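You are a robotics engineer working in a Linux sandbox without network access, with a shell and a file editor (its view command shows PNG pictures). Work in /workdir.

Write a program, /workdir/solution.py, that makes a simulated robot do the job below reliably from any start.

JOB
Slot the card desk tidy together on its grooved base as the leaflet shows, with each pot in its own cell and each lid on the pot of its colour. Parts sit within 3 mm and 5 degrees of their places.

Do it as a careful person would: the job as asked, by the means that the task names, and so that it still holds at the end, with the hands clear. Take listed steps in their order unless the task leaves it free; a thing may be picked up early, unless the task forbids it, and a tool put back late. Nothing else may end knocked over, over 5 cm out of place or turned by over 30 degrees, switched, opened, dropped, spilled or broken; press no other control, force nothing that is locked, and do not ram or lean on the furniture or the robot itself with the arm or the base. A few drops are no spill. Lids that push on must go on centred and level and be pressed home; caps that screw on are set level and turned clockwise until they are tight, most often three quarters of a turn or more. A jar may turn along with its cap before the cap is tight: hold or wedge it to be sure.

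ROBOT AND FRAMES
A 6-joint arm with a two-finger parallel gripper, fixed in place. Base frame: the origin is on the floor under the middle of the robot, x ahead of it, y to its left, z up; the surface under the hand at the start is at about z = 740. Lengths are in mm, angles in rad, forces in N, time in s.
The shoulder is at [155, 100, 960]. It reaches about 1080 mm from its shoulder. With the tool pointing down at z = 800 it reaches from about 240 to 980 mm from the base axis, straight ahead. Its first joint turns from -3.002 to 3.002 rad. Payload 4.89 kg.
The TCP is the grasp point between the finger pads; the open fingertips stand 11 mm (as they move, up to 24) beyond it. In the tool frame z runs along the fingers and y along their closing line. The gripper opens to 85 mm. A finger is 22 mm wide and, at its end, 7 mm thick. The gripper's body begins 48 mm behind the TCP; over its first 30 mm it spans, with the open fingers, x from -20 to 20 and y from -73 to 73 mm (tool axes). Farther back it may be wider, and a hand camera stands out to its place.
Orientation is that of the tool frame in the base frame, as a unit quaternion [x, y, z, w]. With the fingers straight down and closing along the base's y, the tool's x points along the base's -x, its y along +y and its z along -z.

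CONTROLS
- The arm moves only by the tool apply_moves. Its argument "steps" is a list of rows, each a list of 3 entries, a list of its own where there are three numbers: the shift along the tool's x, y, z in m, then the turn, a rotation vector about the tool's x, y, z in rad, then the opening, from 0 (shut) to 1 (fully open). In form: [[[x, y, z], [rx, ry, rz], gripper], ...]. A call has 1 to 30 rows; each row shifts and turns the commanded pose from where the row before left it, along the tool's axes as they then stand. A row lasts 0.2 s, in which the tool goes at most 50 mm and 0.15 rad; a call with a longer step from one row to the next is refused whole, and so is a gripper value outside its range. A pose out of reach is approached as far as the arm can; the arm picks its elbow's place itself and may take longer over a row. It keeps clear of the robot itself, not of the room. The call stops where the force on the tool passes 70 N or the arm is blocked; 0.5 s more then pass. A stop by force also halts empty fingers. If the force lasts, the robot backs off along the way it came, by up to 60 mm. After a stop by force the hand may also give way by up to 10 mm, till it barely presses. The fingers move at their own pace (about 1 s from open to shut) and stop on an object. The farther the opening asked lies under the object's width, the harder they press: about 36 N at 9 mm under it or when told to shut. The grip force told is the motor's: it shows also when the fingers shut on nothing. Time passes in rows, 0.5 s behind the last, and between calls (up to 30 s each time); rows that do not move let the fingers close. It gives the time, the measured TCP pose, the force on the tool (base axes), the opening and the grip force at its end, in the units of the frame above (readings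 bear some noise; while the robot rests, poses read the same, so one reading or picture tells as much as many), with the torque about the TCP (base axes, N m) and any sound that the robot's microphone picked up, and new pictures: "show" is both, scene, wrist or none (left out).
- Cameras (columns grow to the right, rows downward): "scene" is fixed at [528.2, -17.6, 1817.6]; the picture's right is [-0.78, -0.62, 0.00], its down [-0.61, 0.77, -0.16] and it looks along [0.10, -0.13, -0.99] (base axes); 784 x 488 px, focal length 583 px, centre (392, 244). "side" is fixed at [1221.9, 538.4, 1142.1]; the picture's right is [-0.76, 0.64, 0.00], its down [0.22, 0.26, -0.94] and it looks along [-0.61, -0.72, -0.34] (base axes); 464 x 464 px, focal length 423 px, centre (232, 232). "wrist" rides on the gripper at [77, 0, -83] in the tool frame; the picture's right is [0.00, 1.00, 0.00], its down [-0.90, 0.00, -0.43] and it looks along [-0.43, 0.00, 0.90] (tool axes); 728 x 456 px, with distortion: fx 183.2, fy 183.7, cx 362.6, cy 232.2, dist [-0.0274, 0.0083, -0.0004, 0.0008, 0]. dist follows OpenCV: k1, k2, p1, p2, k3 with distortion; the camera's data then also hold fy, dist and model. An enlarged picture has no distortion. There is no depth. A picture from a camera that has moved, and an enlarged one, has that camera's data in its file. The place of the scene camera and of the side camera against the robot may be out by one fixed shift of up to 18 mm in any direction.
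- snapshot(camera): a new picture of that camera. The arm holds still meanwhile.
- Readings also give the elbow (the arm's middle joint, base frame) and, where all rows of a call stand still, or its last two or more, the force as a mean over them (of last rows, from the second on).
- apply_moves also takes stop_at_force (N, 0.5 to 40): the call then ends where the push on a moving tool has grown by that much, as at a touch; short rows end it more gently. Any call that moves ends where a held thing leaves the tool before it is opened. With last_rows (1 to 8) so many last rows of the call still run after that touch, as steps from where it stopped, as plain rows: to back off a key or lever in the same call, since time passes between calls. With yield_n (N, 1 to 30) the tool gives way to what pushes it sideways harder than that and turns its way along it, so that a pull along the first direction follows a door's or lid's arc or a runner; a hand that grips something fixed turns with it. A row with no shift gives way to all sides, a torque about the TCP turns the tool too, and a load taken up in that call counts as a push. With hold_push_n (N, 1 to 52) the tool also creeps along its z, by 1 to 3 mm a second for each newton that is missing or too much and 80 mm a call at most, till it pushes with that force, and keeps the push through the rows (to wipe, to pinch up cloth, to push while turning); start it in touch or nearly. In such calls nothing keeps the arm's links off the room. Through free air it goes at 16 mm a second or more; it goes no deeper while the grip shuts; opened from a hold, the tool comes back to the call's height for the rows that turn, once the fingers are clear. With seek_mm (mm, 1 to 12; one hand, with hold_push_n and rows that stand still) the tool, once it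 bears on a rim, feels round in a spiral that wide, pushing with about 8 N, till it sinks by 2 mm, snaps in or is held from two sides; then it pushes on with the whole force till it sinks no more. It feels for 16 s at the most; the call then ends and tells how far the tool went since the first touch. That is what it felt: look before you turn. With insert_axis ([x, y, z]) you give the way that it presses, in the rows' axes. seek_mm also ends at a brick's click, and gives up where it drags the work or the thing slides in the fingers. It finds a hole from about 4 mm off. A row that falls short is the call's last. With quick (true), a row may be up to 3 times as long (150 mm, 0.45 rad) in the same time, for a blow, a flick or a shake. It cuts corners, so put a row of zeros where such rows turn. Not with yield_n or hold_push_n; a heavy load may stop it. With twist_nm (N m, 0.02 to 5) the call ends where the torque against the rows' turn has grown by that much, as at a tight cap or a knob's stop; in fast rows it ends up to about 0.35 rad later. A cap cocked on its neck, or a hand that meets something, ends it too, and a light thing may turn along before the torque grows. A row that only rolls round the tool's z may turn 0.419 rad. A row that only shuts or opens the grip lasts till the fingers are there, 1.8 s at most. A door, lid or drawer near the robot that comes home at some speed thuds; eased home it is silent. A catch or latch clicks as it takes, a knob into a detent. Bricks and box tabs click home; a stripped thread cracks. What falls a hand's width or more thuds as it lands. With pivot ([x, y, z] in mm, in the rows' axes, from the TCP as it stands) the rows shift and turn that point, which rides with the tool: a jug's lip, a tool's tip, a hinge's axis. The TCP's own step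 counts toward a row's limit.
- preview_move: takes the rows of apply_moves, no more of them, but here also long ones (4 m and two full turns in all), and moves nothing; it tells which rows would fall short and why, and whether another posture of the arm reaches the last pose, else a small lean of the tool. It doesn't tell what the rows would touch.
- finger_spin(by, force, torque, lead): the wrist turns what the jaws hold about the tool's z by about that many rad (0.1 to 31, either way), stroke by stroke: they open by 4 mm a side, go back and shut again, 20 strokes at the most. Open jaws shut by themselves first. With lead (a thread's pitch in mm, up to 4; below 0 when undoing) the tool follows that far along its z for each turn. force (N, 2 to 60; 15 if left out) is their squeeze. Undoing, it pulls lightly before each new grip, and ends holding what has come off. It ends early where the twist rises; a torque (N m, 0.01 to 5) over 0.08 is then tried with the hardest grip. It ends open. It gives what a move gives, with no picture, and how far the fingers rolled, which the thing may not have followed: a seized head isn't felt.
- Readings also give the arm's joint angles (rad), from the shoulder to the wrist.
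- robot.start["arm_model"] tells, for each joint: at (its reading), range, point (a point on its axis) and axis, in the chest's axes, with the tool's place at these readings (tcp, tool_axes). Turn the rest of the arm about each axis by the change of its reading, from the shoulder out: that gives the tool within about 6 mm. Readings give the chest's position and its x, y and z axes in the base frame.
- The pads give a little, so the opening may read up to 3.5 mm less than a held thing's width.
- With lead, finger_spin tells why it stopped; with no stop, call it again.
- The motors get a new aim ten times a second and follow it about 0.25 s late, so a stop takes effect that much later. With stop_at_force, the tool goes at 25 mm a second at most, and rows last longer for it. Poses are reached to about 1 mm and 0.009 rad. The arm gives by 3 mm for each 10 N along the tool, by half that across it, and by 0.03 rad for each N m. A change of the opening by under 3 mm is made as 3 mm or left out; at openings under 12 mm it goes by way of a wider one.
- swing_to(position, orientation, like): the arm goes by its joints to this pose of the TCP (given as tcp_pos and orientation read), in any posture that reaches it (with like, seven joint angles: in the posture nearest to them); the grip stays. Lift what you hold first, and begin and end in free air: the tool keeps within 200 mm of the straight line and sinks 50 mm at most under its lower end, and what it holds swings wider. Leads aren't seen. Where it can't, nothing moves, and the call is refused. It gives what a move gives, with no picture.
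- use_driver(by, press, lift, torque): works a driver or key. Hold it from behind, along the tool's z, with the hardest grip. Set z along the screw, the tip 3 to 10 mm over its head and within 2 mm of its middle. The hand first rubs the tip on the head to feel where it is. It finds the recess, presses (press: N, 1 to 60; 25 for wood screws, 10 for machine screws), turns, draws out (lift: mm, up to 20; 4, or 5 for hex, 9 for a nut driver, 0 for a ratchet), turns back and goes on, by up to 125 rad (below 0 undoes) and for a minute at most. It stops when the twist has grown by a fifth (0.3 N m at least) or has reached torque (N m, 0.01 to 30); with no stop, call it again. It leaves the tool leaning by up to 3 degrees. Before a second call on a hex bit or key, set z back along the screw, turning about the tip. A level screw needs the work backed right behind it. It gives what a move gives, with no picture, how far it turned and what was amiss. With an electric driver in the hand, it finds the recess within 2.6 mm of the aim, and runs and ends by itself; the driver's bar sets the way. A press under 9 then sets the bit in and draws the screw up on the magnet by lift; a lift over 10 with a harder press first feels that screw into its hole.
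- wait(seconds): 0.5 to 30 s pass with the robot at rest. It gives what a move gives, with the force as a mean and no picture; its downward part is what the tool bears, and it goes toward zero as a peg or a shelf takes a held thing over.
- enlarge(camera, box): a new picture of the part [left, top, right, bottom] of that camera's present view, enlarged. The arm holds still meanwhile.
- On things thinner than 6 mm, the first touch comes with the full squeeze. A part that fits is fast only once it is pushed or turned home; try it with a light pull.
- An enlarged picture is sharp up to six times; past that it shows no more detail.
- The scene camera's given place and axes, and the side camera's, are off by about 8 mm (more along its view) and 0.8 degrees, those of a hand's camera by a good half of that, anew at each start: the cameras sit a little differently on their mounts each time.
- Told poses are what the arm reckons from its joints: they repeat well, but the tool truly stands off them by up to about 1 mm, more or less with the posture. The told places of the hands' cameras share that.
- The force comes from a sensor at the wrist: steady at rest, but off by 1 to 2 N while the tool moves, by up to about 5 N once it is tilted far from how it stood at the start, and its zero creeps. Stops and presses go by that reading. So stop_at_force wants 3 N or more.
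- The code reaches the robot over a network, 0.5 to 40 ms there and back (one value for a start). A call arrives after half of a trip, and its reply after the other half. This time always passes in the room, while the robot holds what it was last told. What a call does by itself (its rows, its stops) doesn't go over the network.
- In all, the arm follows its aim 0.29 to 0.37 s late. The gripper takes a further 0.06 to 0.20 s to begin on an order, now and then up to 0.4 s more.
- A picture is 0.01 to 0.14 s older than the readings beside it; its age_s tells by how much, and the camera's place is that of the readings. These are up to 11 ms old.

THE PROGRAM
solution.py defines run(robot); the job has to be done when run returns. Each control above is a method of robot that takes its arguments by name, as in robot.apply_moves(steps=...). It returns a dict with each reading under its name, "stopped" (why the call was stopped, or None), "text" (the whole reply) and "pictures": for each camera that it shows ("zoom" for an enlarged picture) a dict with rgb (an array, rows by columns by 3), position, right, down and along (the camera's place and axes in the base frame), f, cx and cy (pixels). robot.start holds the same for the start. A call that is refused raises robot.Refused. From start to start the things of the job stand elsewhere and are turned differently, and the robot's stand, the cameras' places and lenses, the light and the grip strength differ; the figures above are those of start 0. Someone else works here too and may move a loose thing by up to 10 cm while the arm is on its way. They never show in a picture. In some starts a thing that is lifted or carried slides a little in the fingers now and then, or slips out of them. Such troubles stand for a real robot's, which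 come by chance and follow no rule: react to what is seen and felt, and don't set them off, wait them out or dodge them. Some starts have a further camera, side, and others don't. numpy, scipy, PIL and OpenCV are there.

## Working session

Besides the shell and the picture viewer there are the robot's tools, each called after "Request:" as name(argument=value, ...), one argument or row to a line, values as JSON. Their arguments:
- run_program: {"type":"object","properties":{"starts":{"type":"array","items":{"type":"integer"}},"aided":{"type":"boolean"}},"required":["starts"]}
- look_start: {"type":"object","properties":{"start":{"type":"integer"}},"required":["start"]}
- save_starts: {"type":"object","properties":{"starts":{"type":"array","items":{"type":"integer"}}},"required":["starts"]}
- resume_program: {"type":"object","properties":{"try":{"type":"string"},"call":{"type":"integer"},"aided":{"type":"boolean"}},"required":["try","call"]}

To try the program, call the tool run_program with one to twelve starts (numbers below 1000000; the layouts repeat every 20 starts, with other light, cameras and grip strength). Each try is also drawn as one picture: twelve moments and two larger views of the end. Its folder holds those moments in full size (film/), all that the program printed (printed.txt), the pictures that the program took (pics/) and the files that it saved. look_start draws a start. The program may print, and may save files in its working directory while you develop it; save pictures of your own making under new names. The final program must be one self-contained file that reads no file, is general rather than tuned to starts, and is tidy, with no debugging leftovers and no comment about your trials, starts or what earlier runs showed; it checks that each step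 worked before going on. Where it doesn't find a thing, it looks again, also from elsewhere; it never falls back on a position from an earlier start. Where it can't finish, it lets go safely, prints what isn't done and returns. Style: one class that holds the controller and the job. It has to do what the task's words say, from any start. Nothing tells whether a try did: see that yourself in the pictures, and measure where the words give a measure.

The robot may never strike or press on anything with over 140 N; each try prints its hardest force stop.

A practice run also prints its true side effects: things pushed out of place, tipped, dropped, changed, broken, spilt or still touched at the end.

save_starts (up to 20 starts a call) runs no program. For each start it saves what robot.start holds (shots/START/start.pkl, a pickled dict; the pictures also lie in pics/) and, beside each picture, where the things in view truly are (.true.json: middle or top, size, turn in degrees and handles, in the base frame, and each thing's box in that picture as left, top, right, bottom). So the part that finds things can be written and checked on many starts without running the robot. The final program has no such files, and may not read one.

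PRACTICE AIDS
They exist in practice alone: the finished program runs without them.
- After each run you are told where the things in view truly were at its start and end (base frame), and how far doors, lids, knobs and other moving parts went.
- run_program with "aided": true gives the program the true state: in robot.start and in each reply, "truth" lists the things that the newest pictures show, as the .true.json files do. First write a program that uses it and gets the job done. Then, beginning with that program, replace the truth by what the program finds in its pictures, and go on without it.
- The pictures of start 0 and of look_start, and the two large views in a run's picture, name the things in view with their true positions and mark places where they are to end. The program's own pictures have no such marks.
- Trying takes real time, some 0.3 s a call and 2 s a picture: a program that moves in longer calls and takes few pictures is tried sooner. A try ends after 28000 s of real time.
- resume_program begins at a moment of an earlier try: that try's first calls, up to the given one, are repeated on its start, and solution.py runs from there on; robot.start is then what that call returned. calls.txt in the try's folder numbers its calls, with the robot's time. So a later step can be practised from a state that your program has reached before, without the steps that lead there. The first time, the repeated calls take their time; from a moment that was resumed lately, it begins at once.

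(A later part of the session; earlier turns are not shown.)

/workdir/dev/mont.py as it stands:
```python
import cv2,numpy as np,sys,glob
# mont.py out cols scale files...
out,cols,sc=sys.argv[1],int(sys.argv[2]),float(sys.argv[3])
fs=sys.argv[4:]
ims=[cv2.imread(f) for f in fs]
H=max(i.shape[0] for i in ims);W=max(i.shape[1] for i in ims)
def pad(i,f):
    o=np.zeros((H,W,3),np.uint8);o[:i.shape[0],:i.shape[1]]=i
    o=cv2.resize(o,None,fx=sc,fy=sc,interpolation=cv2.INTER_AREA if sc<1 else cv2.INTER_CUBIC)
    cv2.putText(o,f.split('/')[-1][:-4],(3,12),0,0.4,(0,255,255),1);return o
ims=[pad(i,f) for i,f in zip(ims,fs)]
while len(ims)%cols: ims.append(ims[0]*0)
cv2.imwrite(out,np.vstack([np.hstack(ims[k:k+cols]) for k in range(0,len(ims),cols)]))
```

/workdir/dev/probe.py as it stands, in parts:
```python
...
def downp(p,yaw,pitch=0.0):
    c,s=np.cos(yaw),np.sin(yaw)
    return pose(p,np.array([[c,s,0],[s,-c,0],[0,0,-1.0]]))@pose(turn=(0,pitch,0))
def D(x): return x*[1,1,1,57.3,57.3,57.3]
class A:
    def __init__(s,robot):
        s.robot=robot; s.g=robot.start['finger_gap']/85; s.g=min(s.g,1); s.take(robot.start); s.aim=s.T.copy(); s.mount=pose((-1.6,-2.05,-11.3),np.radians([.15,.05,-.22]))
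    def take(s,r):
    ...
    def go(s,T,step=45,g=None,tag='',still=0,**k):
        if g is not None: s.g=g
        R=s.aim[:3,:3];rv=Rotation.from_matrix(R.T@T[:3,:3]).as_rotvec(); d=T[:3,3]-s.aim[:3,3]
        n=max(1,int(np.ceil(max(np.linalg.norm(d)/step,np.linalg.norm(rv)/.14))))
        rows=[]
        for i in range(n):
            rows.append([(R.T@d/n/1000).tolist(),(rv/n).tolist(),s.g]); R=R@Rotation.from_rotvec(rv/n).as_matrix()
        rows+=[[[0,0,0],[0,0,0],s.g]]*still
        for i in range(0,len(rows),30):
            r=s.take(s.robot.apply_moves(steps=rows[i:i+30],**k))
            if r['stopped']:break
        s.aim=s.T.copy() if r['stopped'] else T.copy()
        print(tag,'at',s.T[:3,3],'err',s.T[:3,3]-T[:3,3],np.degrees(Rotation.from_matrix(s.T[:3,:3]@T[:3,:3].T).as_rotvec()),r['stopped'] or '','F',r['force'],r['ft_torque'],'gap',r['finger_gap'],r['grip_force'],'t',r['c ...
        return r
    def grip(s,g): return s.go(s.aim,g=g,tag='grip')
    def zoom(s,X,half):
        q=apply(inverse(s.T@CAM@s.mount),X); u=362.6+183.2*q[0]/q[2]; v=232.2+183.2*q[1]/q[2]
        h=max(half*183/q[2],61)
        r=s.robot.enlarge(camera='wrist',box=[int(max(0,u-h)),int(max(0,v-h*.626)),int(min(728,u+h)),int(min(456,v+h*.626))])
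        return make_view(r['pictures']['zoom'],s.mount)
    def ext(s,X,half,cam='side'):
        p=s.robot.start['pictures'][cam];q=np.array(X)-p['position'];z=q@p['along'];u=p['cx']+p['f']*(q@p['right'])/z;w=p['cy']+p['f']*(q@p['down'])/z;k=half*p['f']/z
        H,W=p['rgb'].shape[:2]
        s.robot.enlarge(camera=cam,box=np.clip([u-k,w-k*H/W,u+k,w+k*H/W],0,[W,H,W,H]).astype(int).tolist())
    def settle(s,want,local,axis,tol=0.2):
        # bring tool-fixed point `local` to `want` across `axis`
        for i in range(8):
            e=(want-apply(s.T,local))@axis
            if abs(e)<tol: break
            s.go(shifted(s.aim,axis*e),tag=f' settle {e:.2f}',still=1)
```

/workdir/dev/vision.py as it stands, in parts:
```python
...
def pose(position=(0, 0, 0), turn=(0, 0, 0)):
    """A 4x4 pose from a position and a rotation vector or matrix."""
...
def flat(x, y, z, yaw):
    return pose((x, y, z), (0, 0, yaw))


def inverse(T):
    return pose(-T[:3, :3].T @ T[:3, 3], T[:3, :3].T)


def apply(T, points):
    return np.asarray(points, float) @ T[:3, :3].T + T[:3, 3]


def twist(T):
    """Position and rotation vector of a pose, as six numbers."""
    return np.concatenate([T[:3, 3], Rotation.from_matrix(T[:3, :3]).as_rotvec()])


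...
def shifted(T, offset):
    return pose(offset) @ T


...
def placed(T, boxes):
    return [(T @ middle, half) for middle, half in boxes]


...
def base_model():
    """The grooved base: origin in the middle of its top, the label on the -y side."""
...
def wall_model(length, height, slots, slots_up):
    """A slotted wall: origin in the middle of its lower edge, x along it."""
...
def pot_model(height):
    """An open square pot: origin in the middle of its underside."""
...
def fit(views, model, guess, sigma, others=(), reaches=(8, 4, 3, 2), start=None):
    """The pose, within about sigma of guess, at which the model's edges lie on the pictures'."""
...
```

Request:
run_program(
  starts=[1],
  aided=true,
)

```text
start 1: the program ran to its end; ended at 68 s after 57 calls; force stops 0; side effects: none; picture: runs/007_start1/film.png
truly, at the start (base frame, mm): grooved base middle [482.0, -495.0, 749.0], turned 176.0 degrees; long card wall middle [722.0, -527.0, 775.0], turned 180.0 degrees; long card wall middle [722.0, -561.0, 775.0], turned 180.0 degrees; long card wall middle [722.0, -595.0, 775.0], turned 180.0 degrees; short card wall middle [722.0, -391.0, 770.0], turned 180.0 degrees; short card wall middle [722.0, -425.0, 770.0], turned 180.0 degrees; short card wall middle [722.0, -459.0, 770.0], turned 180.0 degrees; short card wall middle [722.0, -493.0, 770.0], turned 180.0 degrees; teal card pot middle [392.0, -335.0, 786.0], turned -148.0 degrees; orange card pot middle [290.0, -381.0, 788.0], turned 78.0 degrees; blue card pot middle [220.0, -493.0, 778.0], turned -179.0 degrees; blue card lid middle [26.0, -367.0, 759.0], turned 118.0 degrees; red card pot middle [172.0, -689.0, 769.0], turned 61.0 degrees; red card lid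 middle [75.0, -563.0, 762.0], turned -121.0 degrees; yellow card pot middle [534.0, -354.0, 769.0], turned 28.0 degrees; yellow card lid middle [202.0, -300.0, 753.0], turned 122.0 degrees
truly, at the end (base frame, mm): grooved base middle [482.0, -495.0, 749.0], turned 176.0 degrees; long card wall middle [479.0, -545.0, 774.0], turned 176.0 degrees; long card wall middle [483.0, -496.0, 779.0], turned 176.0 degrees; long card wall middle [485.0, -446.0, 774.0], turned 176.0 degrees; short card wall middle [722.0, -391.0, 770.0], turned -180.0 degrees; short card wall middle [722.0, -425.0, 770.0], turned -180.0 degrees; short card wall middle [722.0, -459.0, 770.0], turned -180.0 degrees; short card wall middle [722.0, -493.0, 770.0], turned -180.0 degrees; teal card pot middle [392.0, -335.0, 786.0], turned -148.0 degrees; orange card pot middle [290.0, -381.0, 788.0], turned 78.0 degrees; blue card pot middle [220.0, -493.0, 778.0], turned -179.0 degrees; blue card lid middle [26.0, -367.0, 759.0], turned 118.0 degrees; red card pot middle [172.0, -689.0, 769.0], turned 61.0 degrees; red card lid middle [75.0, -563.0, 762.0], turned -121.0 degrees; yellow card pot middle [534.0, -354.0, 769.0], turned 28.0 degrees; yellow card lid middle [202.0, -300.0, 753.0], turned 122.0 degrees
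.8 0.0 t 50.2
grip at [ 672.3 -595.5  801.7] err [ 0.1 -0.1 -4.3] [0.23 1.03 0.11]  F [-0.2, 0.4, 0.4] [-0.05, -0.02, 0.01] gap 2.8 28.3 t 51.4
lift at [ 672.3 -595.7  822.7] err [ 0.1 -0.3 -3.3] [0.23 1.03 0.11]  F [-0.1, -0.1, -0.4] [0.01, 0.0, -0.02] gap 2.8 28.8 t 52.4
 at [ 673.9 -595.3  921.6] err [ 1.7  0.1 -4.4] [0.23 1.03 0.11]  F [0.1, 0.0, -0.6] [0.01, 0.05, -0.01] gap 2.8 28.5 t 53.7
inhand 0.8426966292134831 75 [ 0.16 -0.35 -0.66  0.29 -0.25  0.06]
 at [ 437.5 -441.4  912.8] err [ 1.42 -0.09 -0.09] [ 0.37  0.97 -0.17]  F [0.2, 0.0, -0.3] [0.01, 0.04, 0.0] gap 2.8 28.7 t 55.9
 at [ 435.8 -441.4  816.6] err [-0.28 -0.09 -0.29] [ 0.26  0.98 -0.17]  F [0.0, 0.2, -0.3] [-0.01, 0.01, 0.01] gap 2.8 28.4 t 57.7
base 0.30288461538461536 63 [ 0.04  0.85 -1.27 -0.04 -0.02 -0.15]
 settle -0.79 at [ 435.9 -441.4  816.7] err [-0.12  0.7  -0.19] [ 0.26  0.98 -0.17]  F [0.0, 0.1, 0.1] [-0.01, 0.01, 0.01] gap 2.8 28.0 t 58.8
 settle -0.80 at [ 435.7 -442.3  816.7] err [-0.26  0.59 -0.19] [ 0.26  0.98 -0.17]  F [-0.1, 0.2, 0.0] [-0.03, 0.0, 0.0] gap 2.8 28.5 t 59.8
wall in goal [ 0.61 -0.14  7.98  0.14 -1.53 -0.02]
down at [ 436.1 -442.4  807.1] err [0.14 0.49 0.21] [ 0.37  0.86 -0.05]  F [-0.3, 0.2, 0.4] [0.05, -0.08, 0.05] gap 2.8 28.7 t 61.5

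wall in goal [ 1.13 -0.01 -1.52  0.26 -1.64  0.09]
level at [ 436.5 -442.4  806.4] err [-0.01 -0.3   2.33] [ 0.06 -0.39  0.1 ] stopped in row 2: the force on the tool changed by as much as was asked; the commanded pose now lies on the row's line, as far along as the tool got F [-0.2, 0.5, -0.4] [-0.04, -0.02, 0.0] gap 2.8 28.7 t 62.8
wall in goal [ 0.37 -0.13 -3.33  0.09 -0.39  0.1 ]
home at [ 436.5 -442.5  805.6] err [ 0.  -0.1  7.2] [0. 0. 0.] stopped in row 3: the force on the tool changed by as much as was asked; the commanded pose now lies on the row's line, as far along as the tool got F [0.0, 0.5, 0.1] [-0.04, 0.0, 0.02] gap 2.8 27.9 t 63.8

wall in goal [ 0.38 -0.23 -4.13  0.09 -0.39  0.1 ]
grip at [ 436.5 -442.5  805.6] err [0. 0. 0.] [0. 0. 0.]  F [-0.1, -0.1, 0.0] [0.03, 0.0, 0.0] gap 16.7 0.0 t 65.0
 at [ 436.  -442.4  845.7] err [-0.5  0.1  0.1] [-0.   -0.11 -0.  ]  F [-0.3, -0.1, -0.2] [0.03, -0.03, -0.01] gap 16.7 0.1 t 66.5
 at [ 436.  -442.5  925.4] err [-0.5  0.  -0.2] [-0.12 -0.11  0.  ]  F [0.2, -0.1, -0.7] [0.02, 0.03, -0.02] gap 16.7 0.0 t 67.5
placed 0 0.92 [ 0.03  0.16 -0.15 -0.05 -0.13 -0.07]
placed 1 0.57 [-0.91  0.12  1.04 -0.86  0.32 -0.38]
placed 2 0.96 [ 0.44 -0.06 -0.17 -0.45  0.05  0.05]
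```

```bash
cd /workdir; head -c 6500 runs/007_start1/printed.txt | cut -c1-260; python3 dev/mont.py pics/a.png 2 1 $(ls runs/007_start1/pics/*zoom.png | sed -n '1,4p;6,7p')
```

```text
 at [ 672.4 -526.8  936.2] err [0.2 0.6 0.2] [0.23 0.11 0.  ]  F [0.2, 0.0, -0.1] [0.01, 0.03, -0.01] gap 21.1 0.1 t 2.3
 at [ 672.  -527.4  835.6] err [-0.2  0.  -0.4] [0.11 0.11 0.  ]  F [-0.2, 0.2, 0.3] [-0.02, -0.01, 0.02] gap 21.1 0.1 t 3.5
 at [ 672.5 -526.7  805.8] err [ 0.3  0.7 -0.2] [0.   0.11 0.  ]  F [-0.3, 0.0, 0.0] [0.02, -0.03, 0.02] gap 21.1 0.0 t 4.7
grip at [ 672.1 -527.7  805.9] err [-0.1 -0.3 -0.1] [0.   0.11 0.  ]  F [-0.4, 0.4, 0.0] [-0.03, -0.05, 0.01] gap 2.8 27.7 t 6.2
lift at [ 672.  -527.5  825.6] err [-0.2 -0.1 -0.4] [0.   0.11 0.  ]  F [-0.3, -0.1, -0.6] [0.01, -0.03, -0.02] gap 2.8 27.3 t 7.2
 at [ 672.  -527.1  926.1] err [-0.2  0.3  0.1] [0.   0.11 0.  ]  F [-0.2, 0.0, -0.7] [0.0, -0.02, -0.01] gap 2.8 28.3 t 8.5
inhand 0.8160919540229885 71 [ 0.92 -0.47 -0.94  0.16 -0.48  0.08]
 at [ 427.3 -541.   915.8] err [-1.04  0.17 -0.17] [-0.09 -0.03  0.19]  F [0.0, 0.3, -0.1] [-0.03, 0.02, 0.0] gap 2.8 27.1 t 10.3
 at [ 428.  -540.5  819.6] err [-0.34  0.67 -0.37] [-0.08  0.09  0.19]  F [0.2, 0.0, -0.1] [0.0, 0.04, 0.02] gap 2.8 27.8 t 12.2
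base 0.93125 149 [-0.26  0.56  0.43  0.15 -0.07  0.02]
 settle -1.00 at [ 427.8 -541.4  819.4] err [-0.47  0.77 -0.57] [-0.08  0.09  0.19]  F [-0.2, 0.0, 0.1] [0.01, -0.02, 0.01] gap 2.8 28.4 t 13.2
wall in goal [-0.89  0.36  2.79  0.06  0.01  0.18]
down at [ 428.2 -541.5  814.2] err [-0.07  0.67  4.23] [-0.09 -0.03  0.19] stopped in row 5: the force on the tool changed by as much as was asked; the commanded pose now lies on the row's line, as far along as the tool got F [0.2, 0.4, -0.1] [-0.02, -0.02, 0.
clock: 14.9
tcp_pos: [428.2, -541.5, 814.2]
orientation: [0.036, 0.999, -0.002, -0.005]
force: [0.2, 0.4, -0.1]
ft_torque: [-0.02, -0.02, 0.01]
finger_gap: 2.8
grip_force: 27.7
joint angles: [-1.175, 0.607, 0.0, 1.667, 2.272, 1.583, -1.103]
elbow: [160.0, -221.0, 1309.0]
joints allow a turn about th
wall in goal [-0.36  0.31 -2.3   0.07 -0.1   0.18]
seek at [ 428.5 -541.3  804.8] err [ 0.3  0.2 -9.4] [-0.13 -0.45 -0.23] stopped in row 4: it sank and bears again, or is held from two sides; the commanded pose is now the measured one F [-0.1, -0.1, 0.5] [0.0, 0.02, 0.01] gap 2.8 28.1 t 18.4
clock: 18.4
tcp_pos: [428.5, -541.3, 804.8]
orientation: [0.038, 0.999, -0.003, -0.001]
force: [-0.1, -0.1, 0.5]
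mean force: [0.97, 0.73, 5.77]
ft_torque: [0.0, 0.02, 0.01]
finger_gap: 2.8
grip_force: 28.1
joint angles: [-1.178, 0.62, 0.0, 1.676, 2.299, 1.574, -1.103]
elbow: [161.0, -225.0, 1306.1]
joints allow a turn about the tool's z of: [4.014, -1.92]
the tool went since the first touch: [-0.3, 0.3, -8.8]
chest position: [0.1, -0.1, 959.8]
chest axes: [[1.0, 0.0, 0.0], [0.0, 1.0, 0.0], [0.0, 0.0, 1.0]]
stopped in row 4: it sank and bears again, or is held from two sides; the commanded pose is now the measured one
wall in goal [  0.4    0.26 -11.29  -0.03  -0.56  -0.05]
level at [ 428.9 -541.8  810.2] err [ 0.24 -0.19 -0.39] [ 0.17 -0.11 -0.05]  F [-0.3, 0.0, -0.6] [0.02, -0.03, -0.01] gap 2.8 27.4 t 19.6
wall in goal [ 0.36 -0.01 -6.31  0.18 -0.1  -0.05]
home at [ 429.1 -541.8  804.8] err [ 0.44 -0.19  2.21] [ 0.16 -0.45 -0.05] stopped in row 4: the force on the tool changed by as much as was asked; the commanded pose now lies on the row's line, as far along as the tool got F [-0.2, -0.1, -0.1] [0.03, -0.01, 0
clock: 21.2
tcp_pos: [429.1, -541.8, 804.8]
orientation: [0.038, 0.999, -0.001, -0.002]
force: [-0.2, -0.1, -0.1]
ft_torque: [0.03, -0.01, 0.01]
finger_gap: 2.8
grip_force: 27.3
joint angles: [-1.178, 0.621, 0.0, 1.67, 2.292, 1.574, -1.103]
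elbow: [161.1, -226.1, 1305.8]
joints allow a turn about the tool's z of: [4.014, -1.92]
chest position: [0.1, -0.1, 959.8]
chest axes: [[1.0, 0.0, 0.0], [0.0,
wall in goal [  0.91   0.03 -11.4    0.19  -0.44  -0.05]
grip at [ 429.2 -541.8  804.8] err [0.1 0.  0. ] [-0.21  0.58  0.11]  F [-0.2, 0.2, 0.0] [-0.03, -0.02, 0.01] gap 16.7 0.0 t 22.5
 at [ 429.  -541.4  844.7] err [-0.1  0.4 -0.1] [-0.21  0.58  0.11]  F [-0.4, 0.1, 0.1] [-0.02, -0.05, -0.01] gap 16.7 0.1 t 23.9
 at [ 429.9 -541.3  925.4] err [0.8 0.5 0.6] [-0.32  0.59  0.11]  F [0.0, 0.5, 0.0] [-0.06, 0.0, -0.01] gap 16.7 0.0 t 24.9
placed 0 0.97 [-0.34  0.15 -0.01 -0.51  0.03 -0.02]
 at [ 672.5 -560.9  933.9] err [ 0.3  0.5 -2.1] [-0.46  0.46  0.  ]  F [-0.3, 0.0, -0.2] [0.0, -0.03, 0.0] gap 20.8 0.0 t 27.7
 at [ 671.6 -560.5  834. ] err [-0.6  0.9 -2. ] [-0.46  0.46  0.  ]  F [-0.1, 0.1, -0.1] [-0.02, -0.01, 0.01] gap 20.8 0.1 t 29.8
 at [ 671.7 -560.6  803.9] err [-0.5  0.8 -2.1] [-0.34  0.57  0.  ]  F [-0.4, -0.1, 0.2] [0.03, -0.04, 0.0] gap 20.8 0.0 t 31.0
grip at [ 671.6 -560.6  803.9] err [-0.6  0.8 -2.1] [-0.46  0.57  0.  ]  F [-0.8, 0.1, 1.1] [0.0, 0.08, 0.01] gap 2.8 28.0 t 32.4
lift at [ 672.1 -560.6  824.4] err [-0.1  0.8 -1.6] [-0.34  0.57  0.  ]  F [-0.4, 0.2, -0.3] [-0.02, -0.04, -0.01] gap 2.8 28.1 t 33.5
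 at [ 672.7 -560.1  924.2] err [ 0.5  1.3 -1.8] [-0.34  0.57  0.  ]  F [-0.2, -0.1, -0.5] [0.0, 0.0, 0.0] gap 2.8 27.7 t 34.7
inhand 0.6144578313253012 51 [-1.84  0.05  0.96 -0.27  0.62  0.12]
 at [ 433.3 -490.4  912.8] err [0.43 0.78 0.05] [-0.39  0.72  0.34]  F [-0.2, -0.3, -0.5] [0.05, -0.02, 0.0] gap 2.8 27.6 t 36.7
 at [ 432.2 -490.9  816.4] err [-0.67  0.28 -0.35] [-0.4   0.38  0.34]  F [-0.2, 0.2, -0.3] [-0.02, -0.02, 0.01] gap 2.8 27.6 t 38.5
base 0.6129032258064516 152 [ 0.39  0.43  0.36 -0.07 -0.01  0.08]
wall in goal [ 1.31  0.58  6.82 -0.49 -2.16  0.27]
down at [ 432.2 -491.3  806.6] err [-0.67 -0.12 -0.15] [-0.4   0.38  0.34]  F [-0.8, -0.2, 0.0] [-0.03, -0.11, -0.02] gap 2.8 27.5 t 40.2

wall in goal [ 1.34  0.17 -2.98 -0.49 -2.16  0.27]
level at [ 432.7 -491.7  807. ] err [-0.11  0.03  1.52] [-0.37 -0.76  0.15]  F [1.1, 0.2, 3.1] [-0.06, -0.52, -0.02] gap 2.8 27.8 t 41.1
wall in goal [ 0.61 -0.14 -3.8  -0.31 -0.78  0.15]
home at [ 432.2 -491.8  805. ] err [-0.61 -0.07  7.52] [-0.24 -0.42  0.15] stopped in row 4: the force on the tool changed by as much as was asked; the commanded pose now lies on the row's line, as far along as the tool got F [-0.3, 0.3, 0.8] [-0.07, -0.14, 0.

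wall in goal [-0.2  -0.18 -6.11 -0.21 -0.43  0.15]
grip at [ 432.4 -491.8  805. ] err [0.2 0.  0. ] [ 0.04  1.03 -0.  ]  F [-0.3, 0.1, -0.1] [0.0, -0.03, 0.0] gap 16.7 0.0 t 43.4
 at [ 433.3 -491.4  845.2] err [1.1 0.4 0.2] [-0.08  1.04 -0.  ]  F [-0.4, -0.1, -0.3] [0.03, -0.05, -0.01] gap 16.7 0.0 t 44.8
 at [ 434.  -491.6  924.9] err [ 1.8  0.2 -0.1] 
```

View /workdir/pics/a.png

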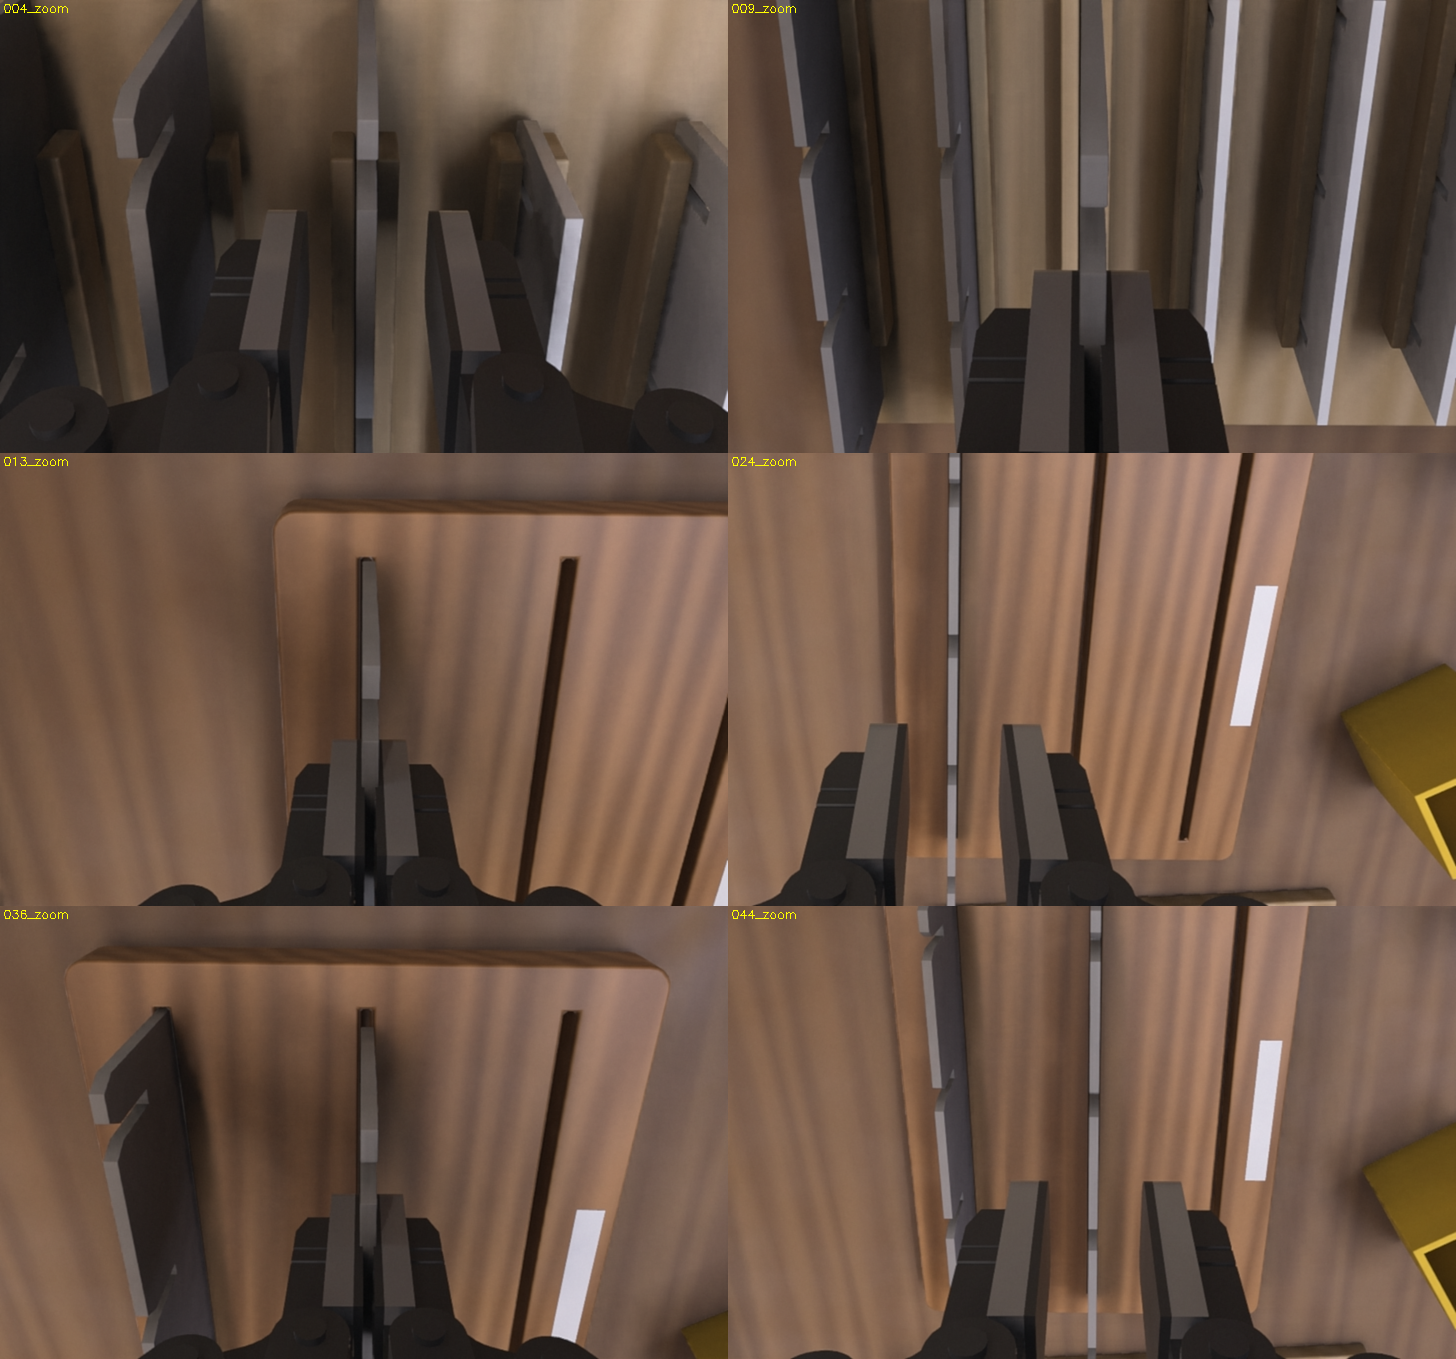

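```bash
cd /workdir
python3 - <<'E'
s=open('dev/probe.py').read()
s=s.replace("R=s.aim[:3,:3];rv","s.aim=s.T.copy();R=s.aim[:3,:3];rv").replace("s.aim=s.T.copy() if r['stopped'] else T.copy()","s.aim=s.T.copy()").replace("r['stopped'] or ''","(r['stopped'] or '')[:30]")
open('dev/probe.py','w').write(s)
E
cat dev/vision.py dev/probe.py > solution.py; cat >> solution.py <<'E'
def run(robot):
    a=A(robot);pi=np.pi
    B=flat(482.4,-495.45,757.7,np.radians(176-.24))
    L=wall_model(176,52,(-75,-25,25,75),True);BM=base_model();S=wall_model(126,42,(-50,0,50),False)
    def rel(goal,H): print('   in goal',D(twist(inverse(goal)@a.T@H)))
    for k in range(3):
        W=flat(722.2,-527.4-34*k,749,0)
        G=downp(apply(W,(-50,0,52+5)),pi)
        a.go(shifted(G,(0,0,130)),g=.25);a.go(shifted(G,(0,0,30)));a.go(G,step=10);a.go(G)
        a.grip(0)
        H=inverse(a.T)@W
        H=pose((0,-H[1,3],0))@H
        a.go(shifted(a.T,(0,0,20)),step=10,tag='lift');a.go(shifted(G,(0,0,120)))
        goal=B@pose((0,50-50*k,0),(0,0,pi))
        tilt=np.radians(3)
        def at(x,z,t): return goal@pose((x,0,z))@pose(turn=(0,-t,0))@pose((88,0,0))@inverse(H)
        G=at(-86.5,4,tilt)
        a.go(shifted(G,(0,0,100)));a.go(G,step=25,still=2);a.go(G,still=1)
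        v=a.zoom(apply(goal,(-60,0,10)),90)
        r=fit([v],BM,B,[2,2,.3,.002,.002,.01],placed(a.T@H,L.boxes));print('base',r.support,r.count,D(twist(inverse(B)@r.pose)))
        goal=r.pose@pose((0,50-50*k,0),(0,0,pi))
        r=fit([v],L,a.T@H,[1,.5,.2,.002,.002,.002]);print('inhand',r.support,r.count,D(twist(inverse(a.T@H)@r.pose)));H=inverse(a.T)@r.pose
        a.settle(apply(goal,(-88,0,0)),apply(H,(-88,0,0)),goal[:3,1]);rel(goal,H)
        r=a.go(shifted(a.aim,(0,0,-9)),step=2,stop_at_force=4,tag='down');rel(goal,H)
        a.go(shifted(a.aim,goal[:3,0]*-4),step=1,stop_at_force=3,tag='butt');rel(goal,H)
        c=(inverse(goal)@a.T@H@[-88,0,0,1])
        a.go(a.T@H@pose((-88,0,0))@pose(turn=(0,tilt,0))@pose((88,0,0))@inverse(H),tag='level',still=1);rel(goal,H)
        r=a.go(shifted(a.aim,(0,0,-9)),step=2,stop_at_force=5,tag='home');rel(goal,H)
        a.grip(0.2);a.go(shifted(a.aim,(0,0,40)),step=10);a.go(shifted(a.aim,(0,0,80)))
    v=a.zoom(apply(B,(0,0,20)),130)
    for j in range(3):
        T=B@pose((0,50-50*j,-10));r=fit([v],L,T,[1.5,.5,1,.06,.01,.006],placed(B,BM.boxes));print('placed',j,round(r.support,2),D(twist(inverse(T)@r.pose)))
    for k in range(4):
        W=flat(722.2,-391.4-34*k,749,0)
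        G=downp(apply(W,(-25,0,42+7)),pi)
        a.go(shifted(G,(0,0,130)),g=.25);a.go(shifted(G,(0,0,30)));a.go(G,step=10);a.go(G)
        a.grip(0)
        H=inverse(a.T)@W
        H=pose((0,-H[1,3],0))@H
        a.go(shifted(a.T,(0,0,20)),step=10,tag='lift');a.go(shifted(G,(0,0,140)))
        goal=B@pose((75-50*k,0,0),(0,0,pi/2))
        G=goal@pose((0,0,46))@inverse(H)
        a.go(shifted(G,(0,0,90)));a.go(G,step=25,still=2);a.go(G,still=1)
        if k in (0,2): v=a.zoom(apply(goal,(-30,0,40)),90)
        rel(goal,H)
        r=a.go(shifted(a.aim,(0,0,-50)),step=4,stop_at_force=6,tag='down');rel(goal,H)
        a.grip(0.2);a.go(shifted(a.aim,(0,0,40)),step=10);a.go(shifted(a.aim,(0,0,80)))
    a.zoom(apply(B,(0,0,40)),130)
    a.ext(apply(B,(0,0,20)),130)
    # yellow pot, pinched by a wall
    P=flat(534,-354.3,740,np.radians(28+180));PM=pot_model(58)
    G=P@downp((0,-21,58+12),0)
    a.go(shifted(G,(0,0,130)),g=.25);a.go(shifted(G,(0,0,30)));a.go(G,step=10);a.go(G)
    a.grip(0);H=inverse(a.T)@P
    a.go(shifted(a.T,(0,0,20)),step=10,tag='lift');a.go(shifted(G,(0,0,150)))
    goal=B@pose((0,-25,0))
    G=goal@pose((0,0,46))@inverse(H)
    a.go(shifted(G,(0,0,90)));a.go(G,step=25,still=2);a.go(G,still=1)
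    v=a.zoom(apply(goal,(0,0,60)),70)
    r=fit([v],PM,a.T@H,[2,1,2,.02,.05,.02]);print('inhand',r.support,r.count,D(twist(inverse(a.T@H)@r.pose)));H=inverse(a.T)@r.pose
    a.go(goal@pose((0,0,46))@inverse(H),still=1);rel(goal,H)
    r=a.go(shifted(a.aim,(0,0,-50)),step=4,stop_at_force=5,tag='down');rel(goal,H)
    a.grip(0.15);a.go(shifted(a.aim,(0,0,40)),step=10);a.go(shifted(a.aim,(0,0,100)))
    a.zoom(apply(goal,(0,0,50)),90)
    # yellow lid
    P=flat(202,-300,740,np.radians(122))
    G=P@downp((0,0,26+10),0)
    a.go(shifted(G,(0,0,170)),g=.4);a.go(shifted(G,(0,0,40)));a.zoom(apply(P,(0,0,12)),40);a.go(G,step=10);a.go(G)
    a.grip(0);H=inverse(a.T)@P
    a.go(shifted(a.T,(0,0,20)),step=10,tag='lift');a.go(shifted(G,(0,0,200)))
    a.zoom(apply(a.T@H,(0,0,12)),40)
    s=robot.start['pictures']['side'];X=np.array([800,-200,1130.])
    a.go(downp(X,pi*1.15));a.ext(a.T[:3,3]-[0,0,25],45)
    a.go(downp(X,pi*1.15,0.9));a.ext(apply(a.T,(0,0,25)),45)
    a.go(downp(X,pi*1.15,-0.9));a.ext(apply(a.T,(0,0,25)),45)
    goal=B@pose((0,-25,58),(0,0,-pi/2))
    G=goal@pose((0,0,3))@inverse(H)
    a.go(shifted(G,(0,0,100)));a.go(G,step=25,still=2);a.go(G,still=1)
    v=a.zoom(apply(goal,(0,0,0)),50)
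    r=a.go(shifted(a.aim,(0,0,-14)),step=2,stop_at_force=6,tag='down');rel(goal,H)
    a.grip(0.3);a.go(shifted(a.aim,(0,0,40)),step=10);a.go(shifted(a.aim,(0,0,60)))
    a.zoom(apply(goal,(0,0,0)),50)
    # is the base loose?
    G=B@downp((-120,0,12),pi/2)
    a.go(shifted(G,(0,0,160)),g=0.1);a.go(G,step=25)
    a.go(shifted(a.T,B[:3,0]*20),step=2,stop_at_force=8,tag='push')
    a.go(shifted(a.T,B[:3,0]*-6));a.go(shifted(a.T,(0,0,150)))
E
```

```text
(no output)
```

Request:
run_program(
  starts=[1],
  aided=true,
)

```text
start 1: the program ran to its end; ended at 245 s after 181 calls; force stops 0; side effects: none; picture: runs/008_start1/film.png
truly, at the start (base frame, mm): grooved base middle [482.0, -495.0, 749.0], turned 176.0 degrees; long card wall middle [722.0, -527.0, 775.0], turned 180.0 degrees; long card wall middle [722.0, -561.0, 775.0], turned 180.0 degrees; long card wall middle [722.0, -595.0, 775.0], turned 180.0 degrees; short card wall middle [722.0, -391.0, 770.0], turned 180.0 degrees; short card wall middle [722.0, -425.0, 770.0], turned 180.0 degrees; short card wall middle [722.0, -459.0, 770.0], turned 180.0 degrees; short card wall middle [722.0, -493.0, 770.0], turned 180.0 degrees; teal card pot middle [392.0, -335.0, 786.0], turned -148.0 degrees; orange card pot middle [290.0, -381.0, 788.0], turned 78.0 degrees; blue card pot middle [220.0, -493.0, 778.0], turned -179.0 degrees; blue card lid middle [26.0, -367.0, 759.0], turned 118.0 degrees; red card pot middle [172.0, -689.0, 769.0], turned 61.0 degrees; red card lid middle [75.0, -563.0, 762.0], turned -121.0 degrees; yellow card pot middle [534.0, -354.0, 769.0], turned 28.0 degrees; yellow card lid middle [202.0, -300.0, 753.0], turned 122.0 degrees
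truly, at the end (base frame, mm): grooved base middle [470.0, -494.0, 749.0], turned 176.0 degrees; long card wall middle [466.0, -544.0, 774.0], turned 176.0 degrees; long card wall middle [723.0, -535.0, 763.0], turned -180.0 degrees; long card wall middle [721.0, -626.0, 753.0], turned -180.0 degrees; short card wall middle [396.0, -489.0, 779.0], turned 85.0 degrees; short card wall middle [444.0, -492.0, 779.0], turned 87.0 degrees; short card wall middle [496.0, -496.0, 779.0], turned 85.0 degrees; short card wall middle [544.0, -500.0, 779.0], turned 87.0 degrees; teal card pot middle [392.0, -335.0, 786.0], turned -148.0 degrees; orange card pot middle [290.0, -381.0, 788.0], turned 78.0 degrees; blue card pot middle [220.0, -493.0, 778.0], turned -179.0 degrees; blue card lid middle [26.0, -367.0, 759.0], turned 118.0 degrees; red card pot middle [172.0, -689.0, 769.0], turned 61.0 degrees; red card lid middle [75.0, -563.0, 762.0], turned -121.0 degrees; yellow card pot middle [474.0, -472.0, 787.0], turned -5.0 degrees; yellow card lid middle [474.0, -472.0, 826.0], turned 85.0 degrees
0.2 -0.4 -0.1] [-0.21 -0.14  0.1 ]  F [0.1, 0.2, 0.4] [-0.03, 0.01, 0.01] gap 34.1 0.0 t 209.5
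grip at [ 202.2 -300.6  776. ] err [ 0.  -0.2  0.1] [ 0.4  -0.22  0.  ]  F [0.1, 0.1, -0.3] [-0.02, 0.02, 0.0] gap 15.5 32.5 t 211.0
lift at [ 203.  -299.5  795.4] err [ 0.8  1.1 -0.6] [0.02 0.51 0.  ]  F [0.2, 0.1, -0.4] [-0.01, 0.04, -0.02] gap 15.5 32.9 t 212.0
 at [ 201.2 -299.5  976. ] err [-0.8  0.5  0. ] [-0.2   0.11  0.1 ]  F [-0.1, 0.2, -0.9] [-0.04, 0.01, -0.01] gap 15.5 32.9 t 213.6
 at [ 800.5 -202.7 1132.3] err [ 0.5 -2.7  2.3] [ 0.14 -0.08 -0.18]  F [-0.2, -0.3, -0.7] [0.05, -0.03, -0.01] gap 15.5 33.0 t 217.2
 at [ 798.4 -201.8 1131.1] err [-1.6 -1.8  1.1] [ 16.86 -33.72  -0.1 ]  F [0.6, 0.4, 0.1] [-0.04, 0.09, 0.01] gap 15.5 32.4 t 218.4
 at [ 799.6 -199.9 1130.6] err [-0.4  0.1  0.6] [ 0.09 -0.12  0.  ]  F [-2.3, -0.2, -1.4] [0.1, -0.3, -0.09] gap 15.5 33.4 t 220.9
 at [ 483.8 -471.3  955.4] err [-0.25 -0.18  0.7 ] [-0.02  0.33 -0.16]  F [0.6, 0.4, -0.4] [-0.05, 0.11, 0.0] gap 15.5 33.2 t 224.8
 at [ 484.3 -471.7  855. ] err [ 0.25 -0.58  0.3 ] [-0.12 -0.07  0.  ]  F [-0.4, 0.4, 0.0] [-0.05, -0.03, 0.02] gap 15.5 32.6 t 226.8
 at [ 484.9 -470.7  855. ] err [0.85 0.42 0.3 ] [-0.12 -0.07  0.  ]  F [-0.2, 0.2, -0.1] [-0.03, -0.02, 0.01] gap 15.5 33.2 t 227.9
down at [ 484.9 -470.7  851.1] err [ 0.   0.  10.1] [0. 0. 0.] stopped in row 5: the force on F [0.0, 0.0, 0.2] [0.0, 0.02, 0.01] gap 15.5 32.6 t 229.4
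   in goal [ 0.41 -0.86 -0.6  -0.08  0.11  0.  ]
grip at [ 484.9 -470.7  851.1] err [0. 0. 0.] [0. 0. 0.]  F [-0.3, -0.1, 0.3] [0.01, -0.02, 0.01] gap 26.0 0.1 t 230.4
 at [ 484.6 -470.6  892.1] err [-0.3  0.1  1. ] [0. 0. 0.]  F [0.1, 0.3, -0.5] [-0.04, 0.02, -0.01] gap 26.0 0.1 t 231.8
 at [ 484.1 -471.3  951.7] err [-0.5 -0.7 -0.4] [-0.08 -0.08 -0.  ]  F [-0.2, 0.2, -0.7] [-0.02, -0.01, -0.01] gap 26.0 0.1 t 232.9
 at [ 602.2 -503.3  928.4] err [ 0.13  1.02 -1.3 ] [0.58 0.22 0.27]  F [-0.2, 0.0, 0.1] [-0.01, -0.01, 0.0] gap 8.1 0.2 t 238.1
 at [ 602.6 -505.1  770.3] err [ 0.53 -0.78  0.6 ] [0.   0.   0.11]  F [-0.1, 0.0, 0.0] [-0.01, 0.0, 0.0] gap 8.1 0.0 t 240.2
push at [ 584.  -503.5  770.7] err [1.35 0.12 0.4 ] [-0.08 -0.08 -0.08]  F [3.5, 0.5, 1.2] [-0.03, 0.01, -0.03] gap 8.1 0.1 t 242.8
 at [ 588.2 -503.9  769.5] err [-1.78  0.04 -1.2 ] [0.08 0.08 0.  ]  F [-0.4, 0.1, -0.1] [-0.02, -0.05, 0.0] gap 8.1 0.1 t 243.6
 at [ 588.4 -503.1  920.6] err [0.2 0.8 1.1] [-0.16  0.01  0.08]  F [-0.2, -0.1, -0.4] [0.04, -0.01, 0.0] gap 8.1 0.1 t 245.1
```

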